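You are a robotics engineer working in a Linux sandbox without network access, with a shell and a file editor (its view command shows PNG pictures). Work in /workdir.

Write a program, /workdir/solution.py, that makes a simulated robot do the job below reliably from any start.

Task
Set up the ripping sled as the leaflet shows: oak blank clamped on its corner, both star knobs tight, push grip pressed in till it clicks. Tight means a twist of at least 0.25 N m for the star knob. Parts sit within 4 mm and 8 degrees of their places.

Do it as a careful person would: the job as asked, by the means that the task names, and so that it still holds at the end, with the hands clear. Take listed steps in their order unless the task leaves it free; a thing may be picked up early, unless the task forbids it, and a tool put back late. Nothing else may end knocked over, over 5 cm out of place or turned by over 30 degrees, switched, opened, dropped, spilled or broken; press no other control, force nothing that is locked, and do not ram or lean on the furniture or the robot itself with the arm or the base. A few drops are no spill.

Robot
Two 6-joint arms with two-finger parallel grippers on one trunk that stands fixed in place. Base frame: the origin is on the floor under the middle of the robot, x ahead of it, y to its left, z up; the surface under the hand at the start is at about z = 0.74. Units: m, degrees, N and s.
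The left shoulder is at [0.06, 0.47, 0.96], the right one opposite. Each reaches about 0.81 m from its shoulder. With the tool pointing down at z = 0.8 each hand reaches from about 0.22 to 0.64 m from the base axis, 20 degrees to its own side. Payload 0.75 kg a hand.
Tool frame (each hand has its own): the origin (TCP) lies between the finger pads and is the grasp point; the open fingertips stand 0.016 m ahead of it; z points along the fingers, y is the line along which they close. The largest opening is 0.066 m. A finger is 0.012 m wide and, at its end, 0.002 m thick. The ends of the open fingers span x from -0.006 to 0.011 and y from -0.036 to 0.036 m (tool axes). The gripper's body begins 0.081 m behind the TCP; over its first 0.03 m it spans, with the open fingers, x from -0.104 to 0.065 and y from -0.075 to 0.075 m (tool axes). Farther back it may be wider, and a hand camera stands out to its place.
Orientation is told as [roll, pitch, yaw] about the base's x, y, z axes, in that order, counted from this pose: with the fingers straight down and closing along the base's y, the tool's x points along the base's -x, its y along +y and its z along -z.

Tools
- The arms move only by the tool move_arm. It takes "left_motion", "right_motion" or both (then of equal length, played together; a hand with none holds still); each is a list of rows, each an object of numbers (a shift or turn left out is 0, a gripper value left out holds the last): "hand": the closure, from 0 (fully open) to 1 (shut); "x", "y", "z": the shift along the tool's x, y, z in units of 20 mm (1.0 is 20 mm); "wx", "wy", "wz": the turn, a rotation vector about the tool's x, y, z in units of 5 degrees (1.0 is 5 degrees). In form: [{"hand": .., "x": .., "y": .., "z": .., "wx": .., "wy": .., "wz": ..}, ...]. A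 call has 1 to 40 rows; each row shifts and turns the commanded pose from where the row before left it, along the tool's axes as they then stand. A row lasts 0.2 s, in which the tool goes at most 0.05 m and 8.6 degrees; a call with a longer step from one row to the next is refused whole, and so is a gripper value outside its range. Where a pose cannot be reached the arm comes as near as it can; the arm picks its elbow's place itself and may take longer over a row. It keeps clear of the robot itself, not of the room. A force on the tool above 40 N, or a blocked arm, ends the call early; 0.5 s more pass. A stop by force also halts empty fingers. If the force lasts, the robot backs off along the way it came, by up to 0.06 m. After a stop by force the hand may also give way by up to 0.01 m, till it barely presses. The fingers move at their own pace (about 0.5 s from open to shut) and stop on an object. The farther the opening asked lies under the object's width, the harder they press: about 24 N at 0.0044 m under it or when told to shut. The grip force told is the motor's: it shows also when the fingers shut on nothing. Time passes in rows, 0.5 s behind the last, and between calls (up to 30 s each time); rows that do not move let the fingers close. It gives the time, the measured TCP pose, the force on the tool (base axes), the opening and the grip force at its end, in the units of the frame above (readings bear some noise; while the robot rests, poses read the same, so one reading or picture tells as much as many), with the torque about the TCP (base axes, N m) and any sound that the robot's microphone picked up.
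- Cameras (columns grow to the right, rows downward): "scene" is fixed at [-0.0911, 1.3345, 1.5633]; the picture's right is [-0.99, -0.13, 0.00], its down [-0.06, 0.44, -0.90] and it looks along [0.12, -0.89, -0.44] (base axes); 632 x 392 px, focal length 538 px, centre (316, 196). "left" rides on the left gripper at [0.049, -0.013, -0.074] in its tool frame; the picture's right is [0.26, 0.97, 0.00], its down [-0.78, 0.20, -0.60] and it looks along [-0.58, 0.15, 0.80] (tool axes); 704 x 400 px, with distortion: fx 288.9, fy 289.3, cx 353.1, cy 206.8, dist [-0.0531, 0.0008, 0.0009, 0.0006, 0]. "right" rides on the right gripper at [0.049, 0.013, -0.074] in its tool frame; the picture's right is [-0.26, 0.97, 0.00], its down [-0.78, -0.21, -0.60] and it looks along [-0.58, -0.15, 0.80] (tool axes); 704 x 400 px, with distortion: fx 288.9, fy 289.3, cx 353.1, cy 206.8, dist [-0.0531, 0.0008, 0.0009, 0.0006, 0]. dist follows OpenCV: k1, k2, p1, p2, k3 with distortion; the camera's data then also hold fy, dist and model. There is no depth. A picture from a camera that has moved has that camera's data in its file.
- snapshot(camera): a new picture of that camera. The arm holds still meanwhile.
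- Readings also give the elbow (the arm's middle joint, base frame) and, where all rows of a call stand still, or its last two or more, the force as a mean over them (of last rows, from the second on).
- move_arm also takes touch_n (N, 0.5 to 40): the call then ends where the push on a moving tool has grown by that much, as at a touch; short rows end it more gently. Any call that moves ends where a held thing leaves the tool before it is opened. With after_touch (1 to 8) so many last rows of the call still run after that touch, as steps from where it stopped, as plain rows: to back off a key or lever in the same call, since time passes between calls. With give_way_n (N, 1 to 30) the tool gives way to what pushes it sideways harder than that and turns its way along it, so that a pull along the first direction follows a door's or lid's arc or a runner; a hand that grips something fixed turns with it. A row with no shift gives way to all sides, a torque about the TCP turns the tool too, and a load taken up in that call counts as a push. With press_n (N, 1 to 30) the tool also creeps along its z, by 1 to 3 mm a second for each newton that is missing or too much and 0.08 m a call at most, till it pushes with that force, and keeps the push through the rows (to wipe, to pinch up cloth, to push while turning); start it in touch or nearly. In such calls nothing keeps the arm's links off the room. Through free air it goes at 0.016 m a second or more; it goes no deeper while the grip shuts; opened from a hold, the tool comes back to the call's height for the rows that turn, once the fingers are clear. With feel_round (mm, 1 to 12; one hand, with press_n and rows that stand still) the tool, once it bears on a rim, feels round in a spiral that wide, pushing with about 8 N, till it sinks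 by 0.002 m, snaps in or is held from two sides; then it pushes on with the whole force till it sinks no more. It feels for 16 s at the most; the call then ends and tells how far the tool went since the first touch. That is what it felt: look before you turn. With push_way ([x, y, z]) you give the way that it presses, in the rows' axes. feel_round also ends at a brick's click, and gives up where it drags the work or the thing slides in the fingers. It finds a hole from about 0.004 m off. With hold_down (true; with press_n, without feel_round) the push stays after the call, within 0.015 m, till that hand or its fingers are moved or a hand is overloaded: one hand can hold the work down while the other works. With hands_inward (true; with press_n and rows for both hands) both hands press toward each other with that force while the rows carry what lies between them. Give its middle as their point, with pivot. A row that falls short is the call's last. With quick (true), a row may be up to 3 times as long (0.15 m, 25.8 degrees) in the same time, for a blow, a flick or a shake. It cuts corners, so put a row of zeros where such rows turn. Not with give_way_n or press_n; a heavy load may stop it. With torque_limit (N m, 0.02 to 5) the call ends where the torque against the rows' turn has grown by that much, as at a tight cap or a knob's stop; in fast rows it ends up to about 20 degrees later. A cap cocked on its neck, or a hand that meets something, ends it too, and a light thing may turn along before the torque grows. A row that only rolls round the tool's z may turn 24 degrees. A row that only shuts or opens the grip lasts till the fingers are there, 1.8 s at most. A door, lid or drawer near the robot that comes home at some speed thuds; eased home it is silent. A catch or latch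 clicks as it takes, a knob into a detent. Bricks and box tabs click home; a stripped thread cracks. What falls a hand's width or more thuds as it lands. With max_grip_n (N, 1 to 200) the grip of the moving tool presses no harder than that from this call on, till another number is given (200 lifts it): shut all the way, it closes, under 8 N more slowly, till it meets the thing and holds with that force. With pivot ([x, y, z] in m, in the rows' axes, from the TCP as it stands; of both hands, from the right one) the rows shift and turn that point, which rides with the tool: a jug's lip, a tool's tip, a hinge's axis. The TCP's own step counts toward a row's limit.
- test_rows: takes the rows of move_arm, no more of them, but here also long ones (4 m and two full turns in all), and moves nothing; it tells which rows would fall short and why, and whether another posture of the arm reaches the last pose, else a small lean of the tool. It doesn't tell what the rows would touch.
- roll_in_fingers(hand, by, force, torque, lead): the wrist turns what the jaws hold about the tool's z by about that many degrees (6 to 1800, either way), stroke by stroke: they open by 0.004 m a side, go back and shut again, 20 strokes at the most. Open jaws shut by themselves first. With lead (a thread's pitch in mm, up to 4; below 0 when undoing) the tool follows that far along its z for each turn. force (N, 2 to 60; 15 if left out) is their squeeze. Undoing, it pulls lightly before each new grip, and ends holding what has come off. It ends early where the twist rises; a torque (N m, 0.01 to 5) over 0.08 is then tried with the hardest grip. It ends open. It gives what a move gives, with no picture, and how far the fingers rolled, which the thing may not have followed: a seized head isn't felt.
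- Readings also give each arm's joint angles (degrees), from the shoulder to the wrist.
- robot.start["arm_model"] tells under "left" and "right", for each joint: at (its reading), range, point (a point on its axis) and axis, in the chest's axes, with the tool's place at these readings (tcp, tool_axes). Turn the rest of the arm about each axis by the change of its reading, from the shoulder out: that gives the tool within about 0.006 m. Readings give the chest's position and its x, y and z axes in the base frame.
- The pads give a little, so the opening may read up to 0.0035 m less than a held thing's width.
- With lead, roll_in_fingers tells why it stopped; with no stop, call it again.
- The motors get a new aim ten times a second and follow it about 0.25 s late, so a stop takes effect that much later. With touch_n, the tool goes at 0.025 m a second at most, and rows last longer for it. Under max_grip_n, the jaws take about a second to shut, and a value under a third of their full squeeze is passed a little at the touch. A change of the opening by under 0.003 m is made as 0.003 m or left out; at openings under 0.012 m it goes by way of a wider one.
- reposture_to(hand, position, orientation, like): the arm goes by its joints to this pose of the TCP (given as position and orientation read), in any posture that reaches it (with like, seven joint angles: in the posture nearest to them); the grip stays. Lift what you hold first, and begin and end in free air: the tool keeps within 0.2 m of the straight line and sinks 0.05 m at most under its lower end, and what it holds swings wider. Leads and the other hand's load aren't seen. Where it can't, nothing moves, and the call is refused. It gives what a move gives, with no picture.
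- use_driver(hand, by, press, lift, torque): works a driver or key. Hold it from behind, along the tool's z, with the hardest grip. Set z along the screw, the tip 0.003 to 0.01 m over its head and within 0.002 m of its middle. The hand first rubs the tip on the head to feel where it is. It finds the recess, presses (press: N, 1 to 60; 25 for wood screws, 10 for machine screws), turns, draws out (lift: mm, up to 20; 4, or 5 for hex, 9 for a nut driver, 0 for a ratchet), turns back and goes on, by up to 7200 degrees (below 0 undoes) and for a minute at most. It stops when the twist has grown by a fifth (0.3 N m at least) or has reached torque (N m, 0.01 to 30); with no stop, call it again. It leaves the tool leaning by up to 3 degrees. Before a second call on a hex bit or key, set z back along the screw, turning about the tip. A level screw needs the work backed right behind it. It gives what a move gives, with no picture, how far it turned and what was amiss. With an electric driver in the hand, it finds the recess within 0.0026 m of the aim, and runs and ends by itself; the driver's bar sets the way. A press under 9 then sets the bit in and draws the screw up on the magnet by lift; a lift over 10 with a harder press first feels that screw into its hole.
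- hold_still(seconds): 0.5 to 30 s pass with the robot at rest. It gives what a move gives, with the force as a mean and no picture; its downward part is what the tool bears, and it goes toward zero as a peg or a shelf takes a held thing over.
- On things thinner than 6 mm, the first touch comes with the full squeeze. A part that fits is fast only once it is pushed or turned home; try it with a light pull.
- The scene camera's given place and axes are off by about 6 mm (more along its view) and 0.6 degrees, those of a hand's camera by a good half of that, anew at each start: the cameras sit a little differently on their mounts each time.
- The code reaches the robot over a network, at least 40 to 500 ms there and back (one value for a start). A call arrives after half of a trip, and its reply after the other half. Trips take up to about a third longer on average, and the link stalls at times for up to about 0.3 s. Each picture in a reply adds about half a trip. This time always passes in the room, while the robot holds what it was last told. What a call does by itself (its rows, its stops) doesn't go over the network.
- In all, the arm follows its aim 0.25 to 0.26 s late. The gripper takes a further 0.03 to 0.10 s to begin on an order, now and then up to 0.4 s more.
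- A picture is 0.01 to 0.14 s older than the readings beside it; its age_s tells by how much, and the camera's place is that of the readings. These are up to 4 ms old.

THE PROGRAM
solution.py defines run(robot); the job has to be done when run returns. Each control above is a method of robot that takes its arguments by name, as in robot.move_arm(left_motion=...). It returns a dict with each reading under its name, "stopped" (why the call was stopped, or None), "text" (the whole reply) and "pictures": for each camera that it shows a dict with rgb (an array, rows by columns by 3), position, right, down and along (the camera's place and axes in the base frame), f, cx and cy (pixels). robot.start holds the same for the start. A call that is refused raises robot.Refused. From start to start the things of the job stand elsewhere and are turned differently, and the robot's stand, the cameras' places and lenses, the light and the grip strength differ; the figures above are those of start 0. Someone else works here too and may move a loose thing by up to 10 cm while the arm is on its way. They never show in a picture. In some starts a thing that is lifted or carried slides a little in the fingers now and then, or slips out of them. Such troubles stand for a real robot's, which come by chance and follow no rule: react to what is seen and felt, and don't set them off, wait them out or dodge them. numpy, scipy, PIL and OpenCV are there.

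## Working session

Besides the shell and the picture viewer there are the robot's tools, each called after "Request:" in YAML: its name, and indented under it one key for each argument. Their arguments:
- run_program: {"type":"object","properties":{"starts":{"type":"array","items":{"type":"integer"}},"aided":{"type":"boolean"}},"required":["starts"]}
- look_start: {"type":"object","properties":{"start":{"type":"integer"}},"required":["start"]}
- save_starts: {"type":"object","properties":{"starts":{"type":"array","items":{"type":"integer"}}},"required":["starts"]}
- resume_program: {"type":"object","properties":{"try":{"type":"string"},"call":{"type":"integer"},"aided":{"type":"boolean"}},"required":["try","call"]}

Start 0 reads:
clock: 0.0
left_position: [0.3002, 0.188, 1.0756]
left_orientation: [0.9, 0.7, -0.1]
left_wrist_force: [-0.7, -0.4, -0.3]
left_ft_torque: [-0.01, 0.0, 0.01]
left_width: 0.0661
left_grip_force: 0.1
left_joint angles: [49.6, 3.0, 0.0, 83.4, 0.0, 94.8, 49.4]
left_elbow: [0.1091, 0.4131, 1.256]
right_position: [0.3274, -0.1306, 1.0491]
right_orientation: [-0.9, 0.8, 0.4]
right_wrist_force: [-0.5, 0.3, -0.1]
right_ft_torque: [0.03, 0.06, -0.05]
right_width: 0.0661
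right_grip_force: 0.0
right_joint angles: [51.7, 15.3, 0.0, 71.8, 0.1, 94.1, 51.3]
right_elbow: [0.1451, -0.363, 1.234]
chest position: [-0.0, 0.0001, 0.9601]
chest axes: [[1.0, 0.0004, 0.0], [-0.0004, 1.0, 0.0], [0.0, 0.0, 1.0]]
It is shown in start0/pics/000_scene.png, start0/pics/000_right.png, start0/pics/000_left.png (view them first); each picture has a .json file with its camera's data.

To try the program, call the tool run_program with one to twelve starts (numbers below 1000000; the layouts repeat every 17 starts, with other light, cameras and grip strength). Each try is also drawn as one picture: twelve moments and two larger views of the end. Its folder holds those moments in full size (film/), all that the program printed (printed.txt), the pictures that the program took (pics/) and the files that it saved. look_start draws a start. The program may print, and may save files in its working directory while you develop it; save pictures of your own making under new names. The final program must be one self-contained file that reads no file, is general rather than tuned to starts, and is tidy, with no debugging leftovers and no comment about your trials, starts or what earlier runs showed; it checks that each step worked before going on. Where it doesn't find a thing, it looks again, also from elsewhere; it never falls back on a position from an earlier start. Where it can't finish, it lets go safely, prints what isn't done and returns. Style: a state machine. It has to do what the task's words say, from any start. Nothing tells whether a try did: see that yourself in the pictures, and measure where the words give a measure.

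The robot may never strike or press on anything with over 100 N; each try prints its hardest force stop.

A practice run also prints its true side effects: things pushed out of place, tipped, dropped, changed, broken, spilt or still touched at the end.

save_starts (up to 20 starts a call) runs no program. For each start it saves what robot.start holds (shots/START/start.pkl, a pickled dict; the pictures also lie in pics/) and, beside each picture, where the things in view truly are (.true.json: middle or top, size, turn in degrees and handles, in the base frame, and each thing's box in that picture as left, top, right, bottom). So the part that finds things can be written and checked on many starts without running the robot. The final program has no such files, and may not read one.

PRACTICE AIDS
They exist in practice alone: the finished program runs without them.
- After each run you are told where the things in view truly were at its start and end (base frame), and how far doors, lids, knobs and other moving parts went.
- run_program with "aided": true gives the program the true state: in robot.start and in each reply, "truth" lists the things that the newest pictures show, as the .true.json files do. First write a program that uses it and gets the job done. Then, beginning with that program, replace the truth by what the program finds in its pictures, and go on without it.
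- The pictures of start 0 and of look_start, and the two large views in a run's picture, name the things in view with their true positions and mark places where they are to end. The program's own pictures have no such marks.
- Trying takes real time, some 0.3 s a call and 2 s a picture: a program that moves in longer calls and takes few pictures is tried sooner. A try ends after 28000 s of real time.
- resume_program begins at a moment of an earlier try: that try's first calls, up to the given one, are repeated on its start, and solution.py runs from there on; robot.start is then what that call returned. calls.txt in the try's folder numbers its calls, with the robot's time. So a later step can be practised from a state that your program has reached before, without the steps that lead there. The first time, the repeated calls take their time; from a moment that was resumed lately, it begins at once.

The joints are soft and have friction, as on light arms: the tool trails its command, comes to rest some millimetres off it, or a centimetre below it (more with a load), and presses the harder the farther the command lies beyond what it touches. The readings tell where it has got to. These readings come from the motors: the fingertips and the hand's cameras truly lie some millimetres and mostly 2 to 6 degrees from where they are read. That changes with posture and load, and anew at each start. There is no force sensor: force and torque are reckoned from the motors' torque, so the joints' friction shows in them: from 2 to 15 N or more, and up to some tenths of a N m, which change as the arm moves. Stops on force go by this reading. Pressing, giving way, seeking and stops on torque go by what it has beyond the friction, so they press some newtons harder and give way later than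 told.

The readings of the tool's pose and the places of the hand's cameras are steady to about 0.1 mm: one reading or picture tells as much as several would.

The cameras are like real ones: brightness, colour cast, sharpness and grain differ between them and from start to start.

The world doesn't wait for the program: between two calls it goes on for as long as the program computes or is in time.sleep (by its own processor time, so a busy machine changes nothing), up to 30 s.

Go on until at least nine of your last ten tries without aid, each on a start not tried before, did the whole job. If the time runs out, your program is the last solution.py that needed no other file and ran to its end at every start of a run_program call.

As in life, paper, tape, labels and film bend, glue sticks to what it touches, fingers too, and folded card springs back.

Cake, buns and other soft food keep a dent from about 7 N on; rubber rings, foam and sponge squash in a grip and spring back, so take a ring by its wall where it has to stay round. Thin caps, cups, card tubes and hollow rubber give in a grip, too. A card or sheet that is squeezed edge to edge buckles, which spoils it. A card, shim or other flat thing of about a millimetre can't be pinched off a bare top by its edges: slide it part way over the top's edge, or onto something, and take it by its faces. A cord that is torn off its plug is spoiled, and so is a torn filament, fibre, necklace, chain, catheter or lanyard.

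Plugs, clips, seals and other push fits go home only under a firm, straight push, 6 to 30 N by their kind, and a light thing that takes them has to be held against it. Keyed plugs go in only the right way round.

```bash
cd /workdir; ls -laR . | head -50; for f in start0/pics/*.json; do echo $f; cat $f; echo; done; nproc; free -g; python3 -c "import numpy, scipy, cv2, PIL, sys; print(sys.version, numpy.__version__, scipy.__version__, cv2.__version__, PIL.__version__)"
```

```text
.:
total 16
drwxr-xr-x  4 agent agent 4096 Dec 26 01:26 .
drwxr-xr-x 22 root  root  4096 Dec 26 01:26 ..
drwxr-xr-x  2 agent agent 4096 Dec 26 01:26 pics
drwxr-xr-x  3 agent agent 4096 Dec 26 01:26 start0

./pics:
total 8
drwxr-xr-x 2 agent agent 4096 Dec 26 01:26 .
drwxr-xr-x 4 agent agent 4096 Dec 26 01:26 ..

./start0:
total 12
drwxr-xr-x 3 agent agent 4096 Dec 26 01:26 .
drwxr-xr-x 4 agent agent 4096 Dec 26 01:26 ..
drwxr-xr-x 2 agent agent 4096 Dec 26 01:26 pics

./start0/pics:
total 1172
drwxr-xr-x 2 agent agent   4096 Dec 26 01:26 .
drwxr-xr-x 3 agent agent   4096 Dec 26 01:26 ..
-rw-r--r-- 1 agent agent    274 Jan  1  1970 000_left.json
-rw-r--r-- 1 agent agent 445437 Jan  1  1970 000_left.png
-rw-r--r-- 1 agent agent    278 Jan  1  1970 000_right.json
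-rw-r--r-- 1 agent agent 396708 Jan  1  1970 000_right.png
-rw-r--r-- 1 agent agent    199 Jan  1  1970 000_scene.json
-rw-r--r-- 1 agent agent 334451 Jan  1  1970 000_scene.png
start0/pics/000_left.json
{"position": [0.2533, 0.1735, 1.1507], "right": [-0.2515, 0.9677, 0.02], "down": [0.7848, 0.1917, 0.5893], "along": [0.5665, 0.1639, -0.8076], "f": 288.9, "cx": 353.1, "cy": 206.8, "fy": 289.3, "dist": [-0.0531, 0.0008, 0.0009, 0.0006, 0], "model": "radial", "age_s": 0.022}
start0/pics/000_right.json
{"position": [0.2804, -0.1166, 1.1253], "right": [0.2506, 0.968, -0.0177], "down": [0.7855, -0.1926, 0.5881], "along": [0.5659, -0.1613, -0.8086], "f": 288.9, "cx": 353.1, "cy": 206.8, "fy": 289.3, "dist": [-0.0531, 0.0008, 0.0009, 0.0006, 0], "model": "radial", "age_s": 0.018}
start0/pics/000_scene.json
{"position": [-0.0911, 1.3345, 1.5633], "right": [-0.991, -0.1342, 0.0], "down": [-0.0594, 0.4387, -0.8967], "along": [0.1203, -0.8886, -0.4427], "f": 538.5, "cx": 316.0, "cy": 196.0, "age_s": 0.102}
2
               total        used        free      shared  buff/cache   available
Mem:               3           0           3           0           0           3
Swap:              0           0           0
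3.13.15 (main, Aug  5 2026, 12:25:43) [GCC 15.3.0] 2.3.5 1.16.1 4.12.0 12.3.0
```

View /workdir/start0/pics/000_scene.png

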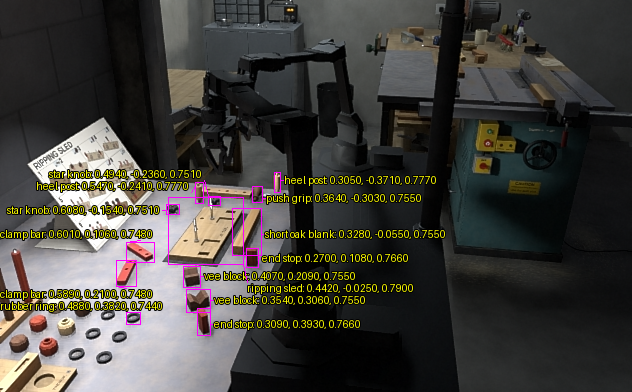

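View /workdir/start0/pics/000_right.png

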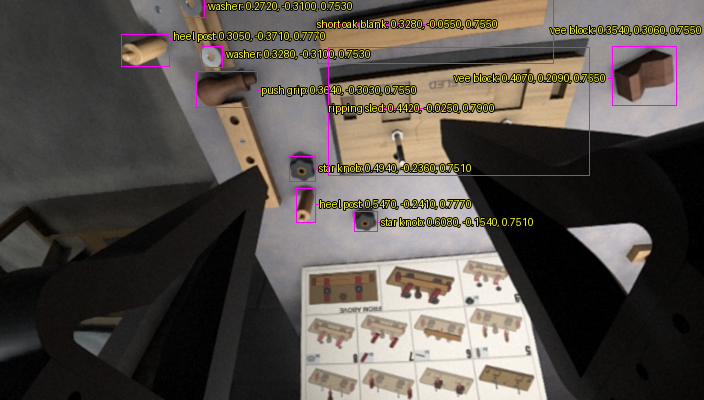

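View /workdir/start0/pics/000_left.png

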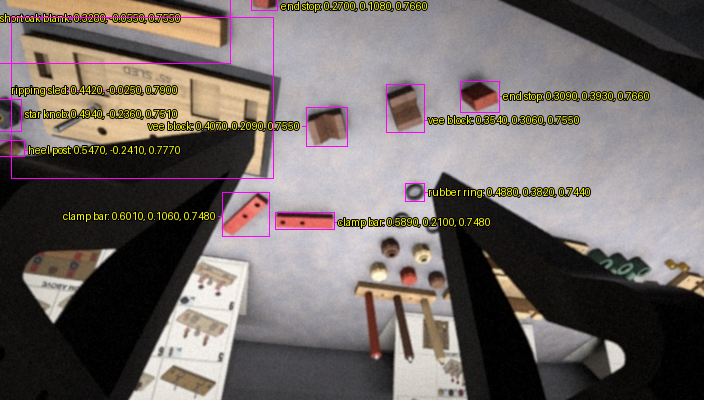

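Request:
save_starts:
  starts: [0,1,2,3,4,5,6,7,8,9,10,11,12,13,14,15,16]

```text
shots/0: start.pkl, pics/000_scene.true.json, pics/000_right.true.json, pics/000_left.true.json
shots/1: start.pkl, pics/000_scene.true.json, pics/000_right.true.json, pics/000_left.true.json
shots/2: start.pkl, pics/000_scene.true.json, pics/000_right.true.json, pics/000_left.true.json
shots/3: start.pkl, pics/000_scene.true.json, pics/000_right.true.json, pics/000_left.true.json
shots/4: start.pkl, pics/000_scene.true.json, pics/000_right.true.json, pics/000_left.true.json
shots/5: start.pkl, pics/000_scene.true.json, pics/000_right.true.json, pics/000_left.true.json
shots/6: start.pkl, pics/000_scene.true.json, pics/000_right.true.json, pics/000_left.true.json
shots/7: start.pkl, pics/000_scene.true.json, pics/000_right.true.json, pics/000_left.true.json
shots/8: start.pkl, pics/000_scene.true.json, pics/000_right.true.json, pics/000_left.true.json
shots/9: start.pkl, pics/000_scene.true.json, pics/000_right.true.json, pics/000_left.true.json
shots/10: start.pkl, pics/000_scene.true.json, pics/000_right.true.json, pics/000_left.true.json
shots/11: start.pkl, pics/000_scene.true.json, pics/000_right.true.json, pics/000_left.true.json
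shots/12: start.pkl, pics/000_scene.true.json, pics/000_right.true.json, pics/000_left.true.json
shots/13: start.pkl, pics/000_scene.true.json, pics/000_right.true.json, pics/000_left.true.json
shots/14: start.pkl, pics/000_scene.true.json, pics/000_right.true.json, pics/000_left.true.json
shots/15: start.pkl, pics/000_scene.true.json, pics/000_right.true.json, pics/000_left.true.json
shots/16: start.pkl, pics/000_scene.true.json, pics/000_right.true.json, pics/000_left.true.json
```

```bash
cd /workdir; ls shots/0 shots/0/pics; cat shots/0/pics/000_scene.true.json; echo; python3 -c "
import pickle
d=pickle.load(open('shots/0/start.pkl','rb'))
for k,v in d.items():
    if k=='pictures':
        for c,p in v.items(): print(c,{a:(b.shape if hasattr(b,'shape') else b) for a,b in p.items()})
    else: print(k,':',v)
"
```

```text
shots/0:
pics
start.pkl

shots/0/pics:
000_left.json
000_left.png
000_left.true.json
000_right.json
000_right.png
000_right.true.json
000_scene.json
000_scene.png
000_scene.true.json
{"time_s": 0.0, "things": [{"name": "vee block", "centre": [0.354, 0.306, 0.755], "size": [0.036, 0.048, 0.03], "yaw": 127.0, "tilt": 0, "foot_top_z": [0.74, 0.77], "box": [186, 289, 210, 312]}, {"name": "end stop", "centre": [0.27, 0.108, 0.766], "size": [0.016, 0.03, 0.052], "yaw": -84.0, "tilt": 0, "foot_top_z": [0.74, 0.792], "box": [246, 248, 258, 267]}, {"name": "heel post", "centre": [0.305, -0.371, 0.777], "size": [0.022, 0.022, 0.075], "yaw": 108.0, "tilt": 0, "foot_top_z": [0.74, 0.815], "box": [274, 172, 280, 192]}, {"name": "clamp bar", "centre": [0.601, 0.106, 0.748], "size": [0.024, 0.1, 0.016], "yaw": 57.0, "tilt": 0, "foot_top_z": [0.74, 0.756], "box": [126, 242, 154, 262]}, {"name": "washer", "centre": [0.272, -0.31, 0.753], "size": [0.024, 0.024, 0.002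], "yaw": -90.0, "tilt": 0, "foot_top_z": [0.752, 0.754]}, {"name": "vee block", "centre": [0.407, 0.209, 0.755], "size": [0.036, 0.048, 0.03], "yaw": 29.0, "tilt": 0, "foot_top_z": [0.74, 0.77], "box": [183, 266, 200, 287]}, {"name": "end stop", "centre": [0.309, 0.393, 0.766], "size": [0.016, 0.03, 0.052], "yaw": -140.0, "tilt": 0, "foot_top_z": [0.74, 0.792], "box": [197, 308, 210, 335]}, {"name": "heel post", "centre": [0.547, -0.241, 0.777], "size": [0.022, 0.022, 0.075], "yaw": -81.0, "tilt": 0, "foot_top_z": [0.74, 0.815], "box": [195, 182, 203, 203]}, {"name": "clamp bar", "centre": [0.589, 0.21, 0.748], "size": [0.024, 0.1, 0.016], "yaw": -169.0, "tilt": 0, "foot_top_z": [0.74, 0.756], "box": [116, 260, 136, 286]}, {"name": "washer", "centre": [0.328, -0.31, 0.753], "size": [0.024, 0.024, 0.002], "yaw": -90.0, "tilt": 0, "foot_top_z": [0.752, 0.754]}, {"name": "short oak blank", "centre": [0.328, -0.055, 0.755], "size": [0.239, 0.03, 0.03], "yaw": -88.0, "tilt": 0, "foot_top_z": [0.74, 0.77], "box": [232, 208, 261, 255]}, {"name": "star knob", "centre": [0.494, -0.236, 0.751], "size": [0.039, 0.039, 0.023], "yaw": -93.0, "tilt": 0, "foot_top_z": [0.74, 0.763], "box": [208, 196, 220, 205]}, {"name": "star knob", "centre": [0.608, -0.154, 0.751], "size": [0.039, 0.039, 0.023], "yaw": 36.0, "tilt": 0, "foot_top_z": [0.74, 0.763], "box": [166, 204, 179, 214]}, {"name": "push grip", "centre": [0.364, -0.303, 0.755], "size": [0.035, 0.035, 0.077], "yaw": 150.0, "tilt": 83, "foot_top_z": [0.731, 0.779], "box": [252, 186, 262, 202]}, {"name": "ripping sled", "centre": [0.442, -0.025, 0.79], "size": [0.3, 0.129, 0.094], "yaw": -90.0, "tilt": 0, "foot_top_z": [0.743, 0.837], "box": [168, 197, 243, 264]}, {"name": "rubber ring", "centre": [0.488, 0.382, 0.744], "size": [0.032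, 0.03, 0.008], "yaw": -90.0, "tilt": 0, "foot_top_z": [0.74, 0.748], "box": [126, 312, 140, 324]}]}
stopped : None
text : clock: 0.0
left_position: [0.3002, 0.188, 1.0756]
left_orientation: [0.9, 0.7, -0.1]
left_wrist_force: [-0.7, -0.4, -0.3]
left_ft_torque: [-0.01, 0.0, 0.01]
left_width: 0.0661
left_grip_force: 0.1
left_joint angles: [49.6, 3.0, 0.0, 83.4, 0.0, 94.8, 49.4]
left_elbow: [0.1091, 0.4131, 1.256]
right_position: [0.3274, -0.1306, 1.0491]
right_orientation: [-0.9, 0.8, 0.4]
right_wrist_force: [-0.5, 0.3, -0.1]
right_ft_torque: [0.03, 0.06, -0.05]
right_width: 0.0661
right_grip_force: 0.0
right_joint angles: [51.7, 15.3, 0.0, 71.8, 0.1, 94.1, 51.3]
right_elbow: [0.1451, -0.363, 1.234]
chest position: [-0.0, 0.0001, 0.9601]
chest axes: [[1.0, 0.0004, 0.0], [-0.0004, 1.0, 0.0], [0.0, 0.0, 1.0]]
clock : 0.0
left_position : [0.3002, 0.188, 1.0756]
left_orientation : [0.9, 0.7, -0.1]
left_wrist_force : [-0.7, -0.4, -0.3]
left_ft_torque : [-0.01, 0.0, 0.01]
left_width : 0.0661
left_grip_force : 0.1
left_joint angles : [49.6, 3.0, 0.0, 83.4, 0.0, 94.8, 49.4]
left_elbow : [0.1091, 0.4131, 1.256]
right_position : [0.3274, -0.1306, 1.0491]
right_orientation : [-0.9, 0.8, 0.4]
right_wrist_force : [-0.5, 0.3, -0.1]
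right_ft_torque : [0.03, 0.06, -0.05]
right_width : 0.0661
right_grip_force : 0.0
right_joint angles : [51.7, 15.3, 0.0, 71.8, 0.1, 94.1, 51.3]
right_elbow : [0.1451, -0.363, 1.234]
chest position : [-0.0, 0.0001, 0.9601]
chest axes : [[1.0, 0.0004, 0.0], [-0.0004, 1.0, 0.0], [0.0, 0.0, 1.0]]
scene {'position': (3,), 'right': (3,), 'down': (3,), 'along': (3,), 'f': 538.5, 'cx': 316.0, 'cy': 196.0, 'age_s': 0.102, 'rgb': (392, 632, 3)}
right {'position': (3,), 'right': (3,), 'down': (3,), 'along': (3,), 'f': 288.9, 'cx': 353.1, 'cy': 206.8, 'fy': 289.3, 'dist': (5,), 'model': 'radial', 'age_s': 0.018, 'rgb': (400, 704, 3)}
left {'position': (3,), 'right': (3,), 'down': (3,), 'along': (3,), 'f': 288.9, 'cx': 353.1, 'cy': 206.8, 'fy': 289.3, 'dist': (5,), 'model': 'radial', 'age_s': 0.022, 'rgb': (400, 704, 3)}
arm_model : {'left': {'at': [49.6, 3.0, 0.0, 83.38, 0.01, 94.82, 49.38], 'range': [[-175.0, 175.0], [-104.0, 70.0], [0.0, 0.0], [2.0, 178.0], [-175.0, 175.0], [-105.0, 126.0], [-175.0, 175.0]], 'point': [[0.06, 0.47, -0.048], [0.06, 0.47, 0.0], [0.06, 0.47, 0.0], [0.1087, 0.4128, 0.2965], [0.2381, 0.2608, 0.3091], [0.3028, 0.1848, 0.3154], [0.3014, 0.1864, 0.2107]], 'axis': [[0.0, 0.0, -1.0], [0.7615, 0.6482, 0.0], [0.0, 0.0, 0.0], [0.7615, 0.6482, 0.0], [-0.6469, 0.76, -0.0632], [0.7615, 0.6482, -0.0001], [0.0136, -0.0159, 0.9998]], 'slides': [False, False, False, False, False, False, False], 'tcp': [0.3001, 0.1879, 0.1157], 'tool_axes': [[-0.9999, 0.0029, 0.0129], [0.0031, 0.9999, 0.0158], [-0.0128, 0.0159, -0.9998]]}, 'right': {'at': [51.71, 15.28, 0.0, 71.84, 0.1, 94.1, 51.28], 'range': [[-175.0, 175.0], [-104.0, 70.0], [0.0, 0.0], [2.0, 178.0], [-175.0, 175.0], [-105.0, 126.0], [-175.0, 175.0]], 'point': [[0.06, -0.47, -0.0481], [0.06, -0.47, 0.0], [0.06, -0.47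, 0.0], [0.1446, -0.3629, 0.2737], [0.2684, -0.2061, 0.2837], [0.3303, -0.1277, 0.2888], [0.3287, -0.1293, 0.184]], 'axis': [[0.0, 0.0, 1.0], [-0.7849, 0.6197, 0.0], [0.0, 0.0, 0.0], [-0.7849, 0.6197, 0.0], [0.6189, 0.7839, 0.0502], [-0.7849, 0.6196, 0.0017], [-0.0145, -0.0157, -0.9998]], 'slides': [False, False, False, False, False, False, False], 'tcp': [0.3274, -0.1308, 0.0891], 'tool_axes': [[-0.9999, -0.0067, 0.0138], [-0.007, 0.9999, -0.0156], [-0.0137, -0.0157, -0.9998]]}}
```

Request:
look_start:
  start: 1

```text
clock: 0.0
left_position: [0.3558, 0.2197, 0.989]
left_orientation: [0.8, 0.9, -0.1]
left_wrist_force: [-0.4, -0.6, -0.9]
left_ft_torque: [0.03, 0.02, 0.02]
left_width: 0.066
left_grip_force: 0.0
left_joint angles: [40.2, 7.4, 0.0, 94.3, 0.0, 79.5, 40.1]
left_elbow: [0.1349, 0.4068, 1.2499]
right_position: [0.3406, -0.7009, 1.0594]
right_orientation: [1.0, 1.2, -0.2]
right_wrist_force: [-0.2, -0.6, 0.2]
right_ft_torque: [-0.03, -0.01, -0.01]
right_width: 0.066
right_grip_force: 0.0
right_joint angles: [-39.4, 1.8, 0.0, 88.1, 0.0, 91.7, -39.3]
right_elbow: [0.113, -0.514, 1.258]
chest position: [-0.0001, -0.0001, 0.9601]
chest axes: [[1.0, 0.0, 0.0], [0.0, 1.0, 0.0], [0.0, 0.0, 1.0]]
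pictures: runs/002_start1/pics/000_scene.png, runs/002_start1/pics/000_right.png, runs/002_start1/pics/000_left.png
```

```bash
cd /workdir; mkdir -p v; cat > mont.py <<'E'
import sys, cv2, numpy as np
def mont(files,out,cols=2,scale=1.0):
    ims=[cv2.imread(f) if isinstance(f,str) else f for f in files]
    ims=[cv2.resize(i,None,fx=scale,fy=scale,interpolation=cv2.INTER_CUBIC if scale>1 else cv2.INTER_AREA) for i in ims]
    h=max(i.shape[0] for i in ims); w=max(i.shape[1] for i in ims)
    rows=(len(ims)+cols-1)//cols
    M=np.zeros((rows*h,cols*w,3),np.uint8)
    for k,i in enumerate(ims):
        M[k//cols*h:k//cols*h+i.shape[0],k%cols*w:k%cols*w+i.shape[1]]=i
    cv2.imwrite(out,M)
if __name__=='__main__':
    mont(sys.argv[4:],sys.argv[1],int(sys.argv[2]),float(sys.argv[3]))
E
python3 mont.py v/a.png 3 1 $(for i in 0 1 2 3 4 5 6 7 8; do echo shots/$i/pics/000_scene.png; done)
python3 mont.py v/b.png 3 1 $(for i in 9 10 11 12 13 14 15 16; do echo shots/$i/pics/000_scene.png; done)
python3 - <<'E'
import json,pickle
for s in range(17):
    d=pickle.load(open(f'shots/{s}/start.pkl','rb'))
    print('START',s,d['left_position'],d['right_position'],d['pictures']['scene']['position'],d['arm_model']['left']['point'][1],d['chest position'])
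    t=json.load(open(f'shots/{s}/pics/000_scene.true.json'))['things']
    for x in sorted(t,key=lambda x:x['name']):
        print('   ',x['name'],x['centre'],x['size'],x['yaw'],x['tilt'],x['foot_top_z'], {k:v for k,v in x.items() if k not in('name','centre','size','yaw','tilt','foot_top_z','box')} or '')
    if s>2: break
E
```

```text
START 0 [0.3002, 0.188, 1.0756] [0.3274, -0.1306, 1.0491] [-0.0911  1.3345  1.5633] [0.06, 0.47, 0.0] [-0.0, 0.0001, 0.9601]
    clamp bar [0.601, 0.106, 0.748] [0.024, 0.1, 0.016] 57.0 0 [0.74, 0.756] 
    clamp bar [0.589, 0.21, 0.748] [0.024, 0.1, 0.016] -169.0 0 [0.74, 0.756] 
    end stop [0.27, 0.108, 0.766] [0.016, 0.03, 0.052] -84.0 0 [0.74, 0.792] 
    end stop [0.309, 0.393, 0.766] [0.016, 0.03, 0.052] -140.0 0 [0.74, 0.792] 
    heel post [0.305, -0.371, 0.777] [0.022, 0.022, 0.075] 108.0 0 [0.74, 0.815] 
    heel post [0.547, -0.241, 0.777] [0.022, 0.022, 0.075] -81.0 0 [0.74, 0.815] 
    push grip [0.364, -0.303, 0.755] [0.035, 0.035, 0.077] 150.0 83 [0.731, 0.779] 
    ripping sled [0.442, -0.025, 0.79] [0.3, 0.129, 0.094] -90.0 0 [0.743, 0.837] 
    rubber ring [0.488, 0.382, 0.744] [0.032, 0.03, 0.008] -90.0 0 [0.74, 0.748] 
    short oak blank [0.328, -0.055, 0.755] [0.239, 0.03, 0.03] -88.0 0 [0.74, 0.77] 
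    star knob [0.494, -0.236, 0.751] [0.039, 0.039, 0.023] -93.0 0 [0.74, 0.763] 
    star knob [0.608, -0.154, 0.751] [0.039, 0.039, 0.023] 36.0 0 [0.74, 0.763] 
    vee block [0.354, 0.306, 0.755] [0.036, 0.048, 0.03] 127.0 0 [0.74, 0.77] 
    vee block [0.407, 0.209, 0.755] [0.036, 0.048, 0.03] 29.0 0 [0.74, 0.77] 
    washer [0.272, -0.31, 0.753] [0.024, 0.024, 0.002] -90.0 0 [0.752, 0.754] 
    washer [0.328, -0.31, 0.753] [0.024, 0.024, 0.002] -90.0 0 [0.752, 0.754] 
START 1 [0.3558, 0.2197, 0.989] [0.3406, -0.7009, 1.0594] [-0.6201  0.7078  1.7234] [0.06, 0.47, 0.0] [-0.0001, -0.0001, 0.9601]
    clamp bar [0.644, 0.099, 0.748] [0.024, 0.1, 0.016] -117.0 0 [0.74, 0.756] 
    clamp bar [0.495, 0.272, 0.748] [0.024, 0.1, 0.016] 17.0 0 [0.74, 0.756] 
    end stop [0.659, 0.033, 0.766] [0.016, 0.03, 0.052] 42.0 0 [0.74, 0.792] 
    end stop [0.438, 0.259, 0.766] [0.016, 0.03, 0.052] 153.0 0 [0.74, 0.792] 
    heel post [0.664, -0.232, 0.777] [0.022, 0.022, 0.075] -154.0 0 [0.74, 0.815] 
    heel post [0.431, -0.191, 0.777] [0.022, 0.022, 0.075] 36.0 0 [0.74, 0.815] 
    push grip [0.688, -0.155, 0.755] [0.035, 0.035, 0.077] -26.0 83 [0.731, 0.779] 
    ripping sled [0.492, 0.025, 0.79] [0.3, 0.129, 0.094] -90.0 0 [0.743, 0.837] 
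    rubber ring [0.538, 0.432, 0.744] [0.032, 0.03, 0.008] -90.0 0 [0.74, 0.748] 
    rubber ring [0.602, 0.432, 0.744] [0.032, 0.03, 0.008] -90.0 0 [0.74, 0.748] 
    short oak blank [0.33, -0.013, 0.755] [0.239, 0.03, 0.03] -74.0 0 [0.74, 0.77] 
    star knob [0.646, -0.046, 0.751] [0.039, 0.039, 0.023] 11.0 0 [0.74, 0.763] 
    star knob [0.538, -0.178, 0.751] [0.039, 0.039, 0.023] -15.0 0 [0.74, 0.763] 
    vee block [0.322, 0.223, 0.755] [0.036, 0.048, 0.03] 28.0 0 [0.74, 0.77] 
    vee block [0.342, 0.369, 0.755] [0.036, 0.048, 0.03] 88.0 0 [0.74, 0.77] 
    washer [0.378, -0.26, 0.753] [0.024, 0.024, 0.002] -90.0 0 [0.752, 0.754] 
START 2 [0.2858, 0.0447, 1.0405] [0.449, -0.3884, 1.0051] [-0.9739  0.8732  1.7198] [0.06, 0.47, 0.0] [-0.0, 0.0001, 0.9602]
    clamp bar [0.618, 0.087, 0.748] [0.024, 0.1, 0.016] -117.0 0 [0.74, 0.756] 
    clamp bar [0.296, 0.252, 0.748] [0.024, 0.1, 0.016] 97.0 0 [0.74, 0.756] 
    end stop [0.286, 0.077, 0.766] [0.016, 0.03, 0.052] -140.0 0 [0.74, 0.792] 
    end stop [0.336, 0.156, 0.766] [0.016, 0.03, 0.052] 13.0 0 [0.74, 0.792] 
    heel post [0.43, -0.476, 0.777] [0.022, 0.022, 0.075] 90.0 0 [0.74, 0.815] 
    heel post [0.626, -0.368, 0.777] [0.022, 0.022, 0.075] 177.0 0 [0.74, 0.815] 
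    leaflet [0.816, -0.238, 0.873] [0.42, 0.193, 0.265] -95.0 0 [0.74, 1.005] 
    push grip [0.409, -0.33, 0.755] [0.035, 0.035, 0.077] -173.0 83 [0.731, 0.779] 
    ripping sled [0.442, -0.125, 0.79] [0.3, 0.129, 0.094] -90.0 0 [0.743, 0.837] 
    rubber ring [0.488, 0.282, 0.744] [0.032, 0.03, 0.008] -90.0 0 [0.74, 0.748] 
    short oak blank [0.29, -0.179, 0.755] [0.239, 0.03, 0.03] -89.0 0 [0.74, 0.77] 
    star knob [0.54, -0.326, 0.751] [0.039, 0.039, 0.023] -52.0 0 [0.74, 0.763] 
    star knob [0.587, -0.23, 0.751] [0.039, 0.039, 0.023] 0.0 0 [0.74, 0.763] 
    vee block [0.552, -0.109, 0.755] [0.036, 0.048, 0.03] -2.0 0 [0.74, 0.77] 
    vee block [0.291, -0.006, 0.755] [0.036, 0.048, 0.03] 143.0 0 [0.74, 0.77] 
START 3 [0.3304, 0.1242, 0.9989] [0.3299, -0.126, 1.0549] [0.1106 1.3563 1.4846] [0.06, 0.47, 0.0] [-0.0, 0.0001, 0.96]
    clamp bar [0.531, 0.258, 0.748] [0.024, 0.1, 0.016] -52.0 0 [0.74, 0.756] 
    clamp bar [0.656, 0.204, 0.748] [0.024, 0.1, 0.016] -57.0 0 [0.74, 0.756] 
    end stop [0.383, 0.112, 0.766] [0.016, 0.03, 0.052] -74.0 0 [0.74, 0.792] 
    end stop [0.417, 0.19, 0.766] [0.016, 0.03, 0.052] 136.0 0 [0.74, 0.792] 
    heel post [0.474, -0.408, 0.777] [0.022, 0.022, 0.075] 2.0 0 [0.74, 0.815] 
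    heel post [0.356, -0.137, 0.777] [0.022, 0.022, 0.075] 100.0 0 [0.74, 0.815] 
    push grip [0.713, -0.283, 0.755] [0.035, 0.035, 0.077] -21.0 83 [0.731, 0.779] 
    ripping sled [0.542, -0.075, 0.79] [0.3, 0.129, 0.094] -90.0 0 [0.743, 0.837] 
    rubber ring [0.588, 0.332, 0.744] [0.032, 0.03, 0.008] -90.0 0 [0.74, 0.748] 
    short oak blank [0.416, -0.169, 0.755] [0.239, 0.03, 0.03] -84.0 0 [0.74, 0.77] 
    star knob [0.571, -0.287, 0.751] [0.039, 0.039, 0.023] -95.0 0 [0.74, 0.763] 
    star knob [0.498, -0.302, 0.751] [0.039, 0.039, 0.023] 48.0 0 [0.74, 0.763] 
    vee block [0.506, 0.344, 0.755] [0.036, 0.048, 0.03] 71.0 0 [0.74, 0.77] 
    vee block [0.471, 0.132, 0.755] [0.036, 0.048, 0.03] -92.0 0 [0.74, 0.77] 
    washer [0.382, -0.362, 0.753] [0.024, 0.024, 0.002] -85.0 0 [0.752, 0.754] 
    washer [0.434, -0.362, 0.753] [0.024, 0.024, 0.002] -95.0 0 [0.752, 0.754] 
```

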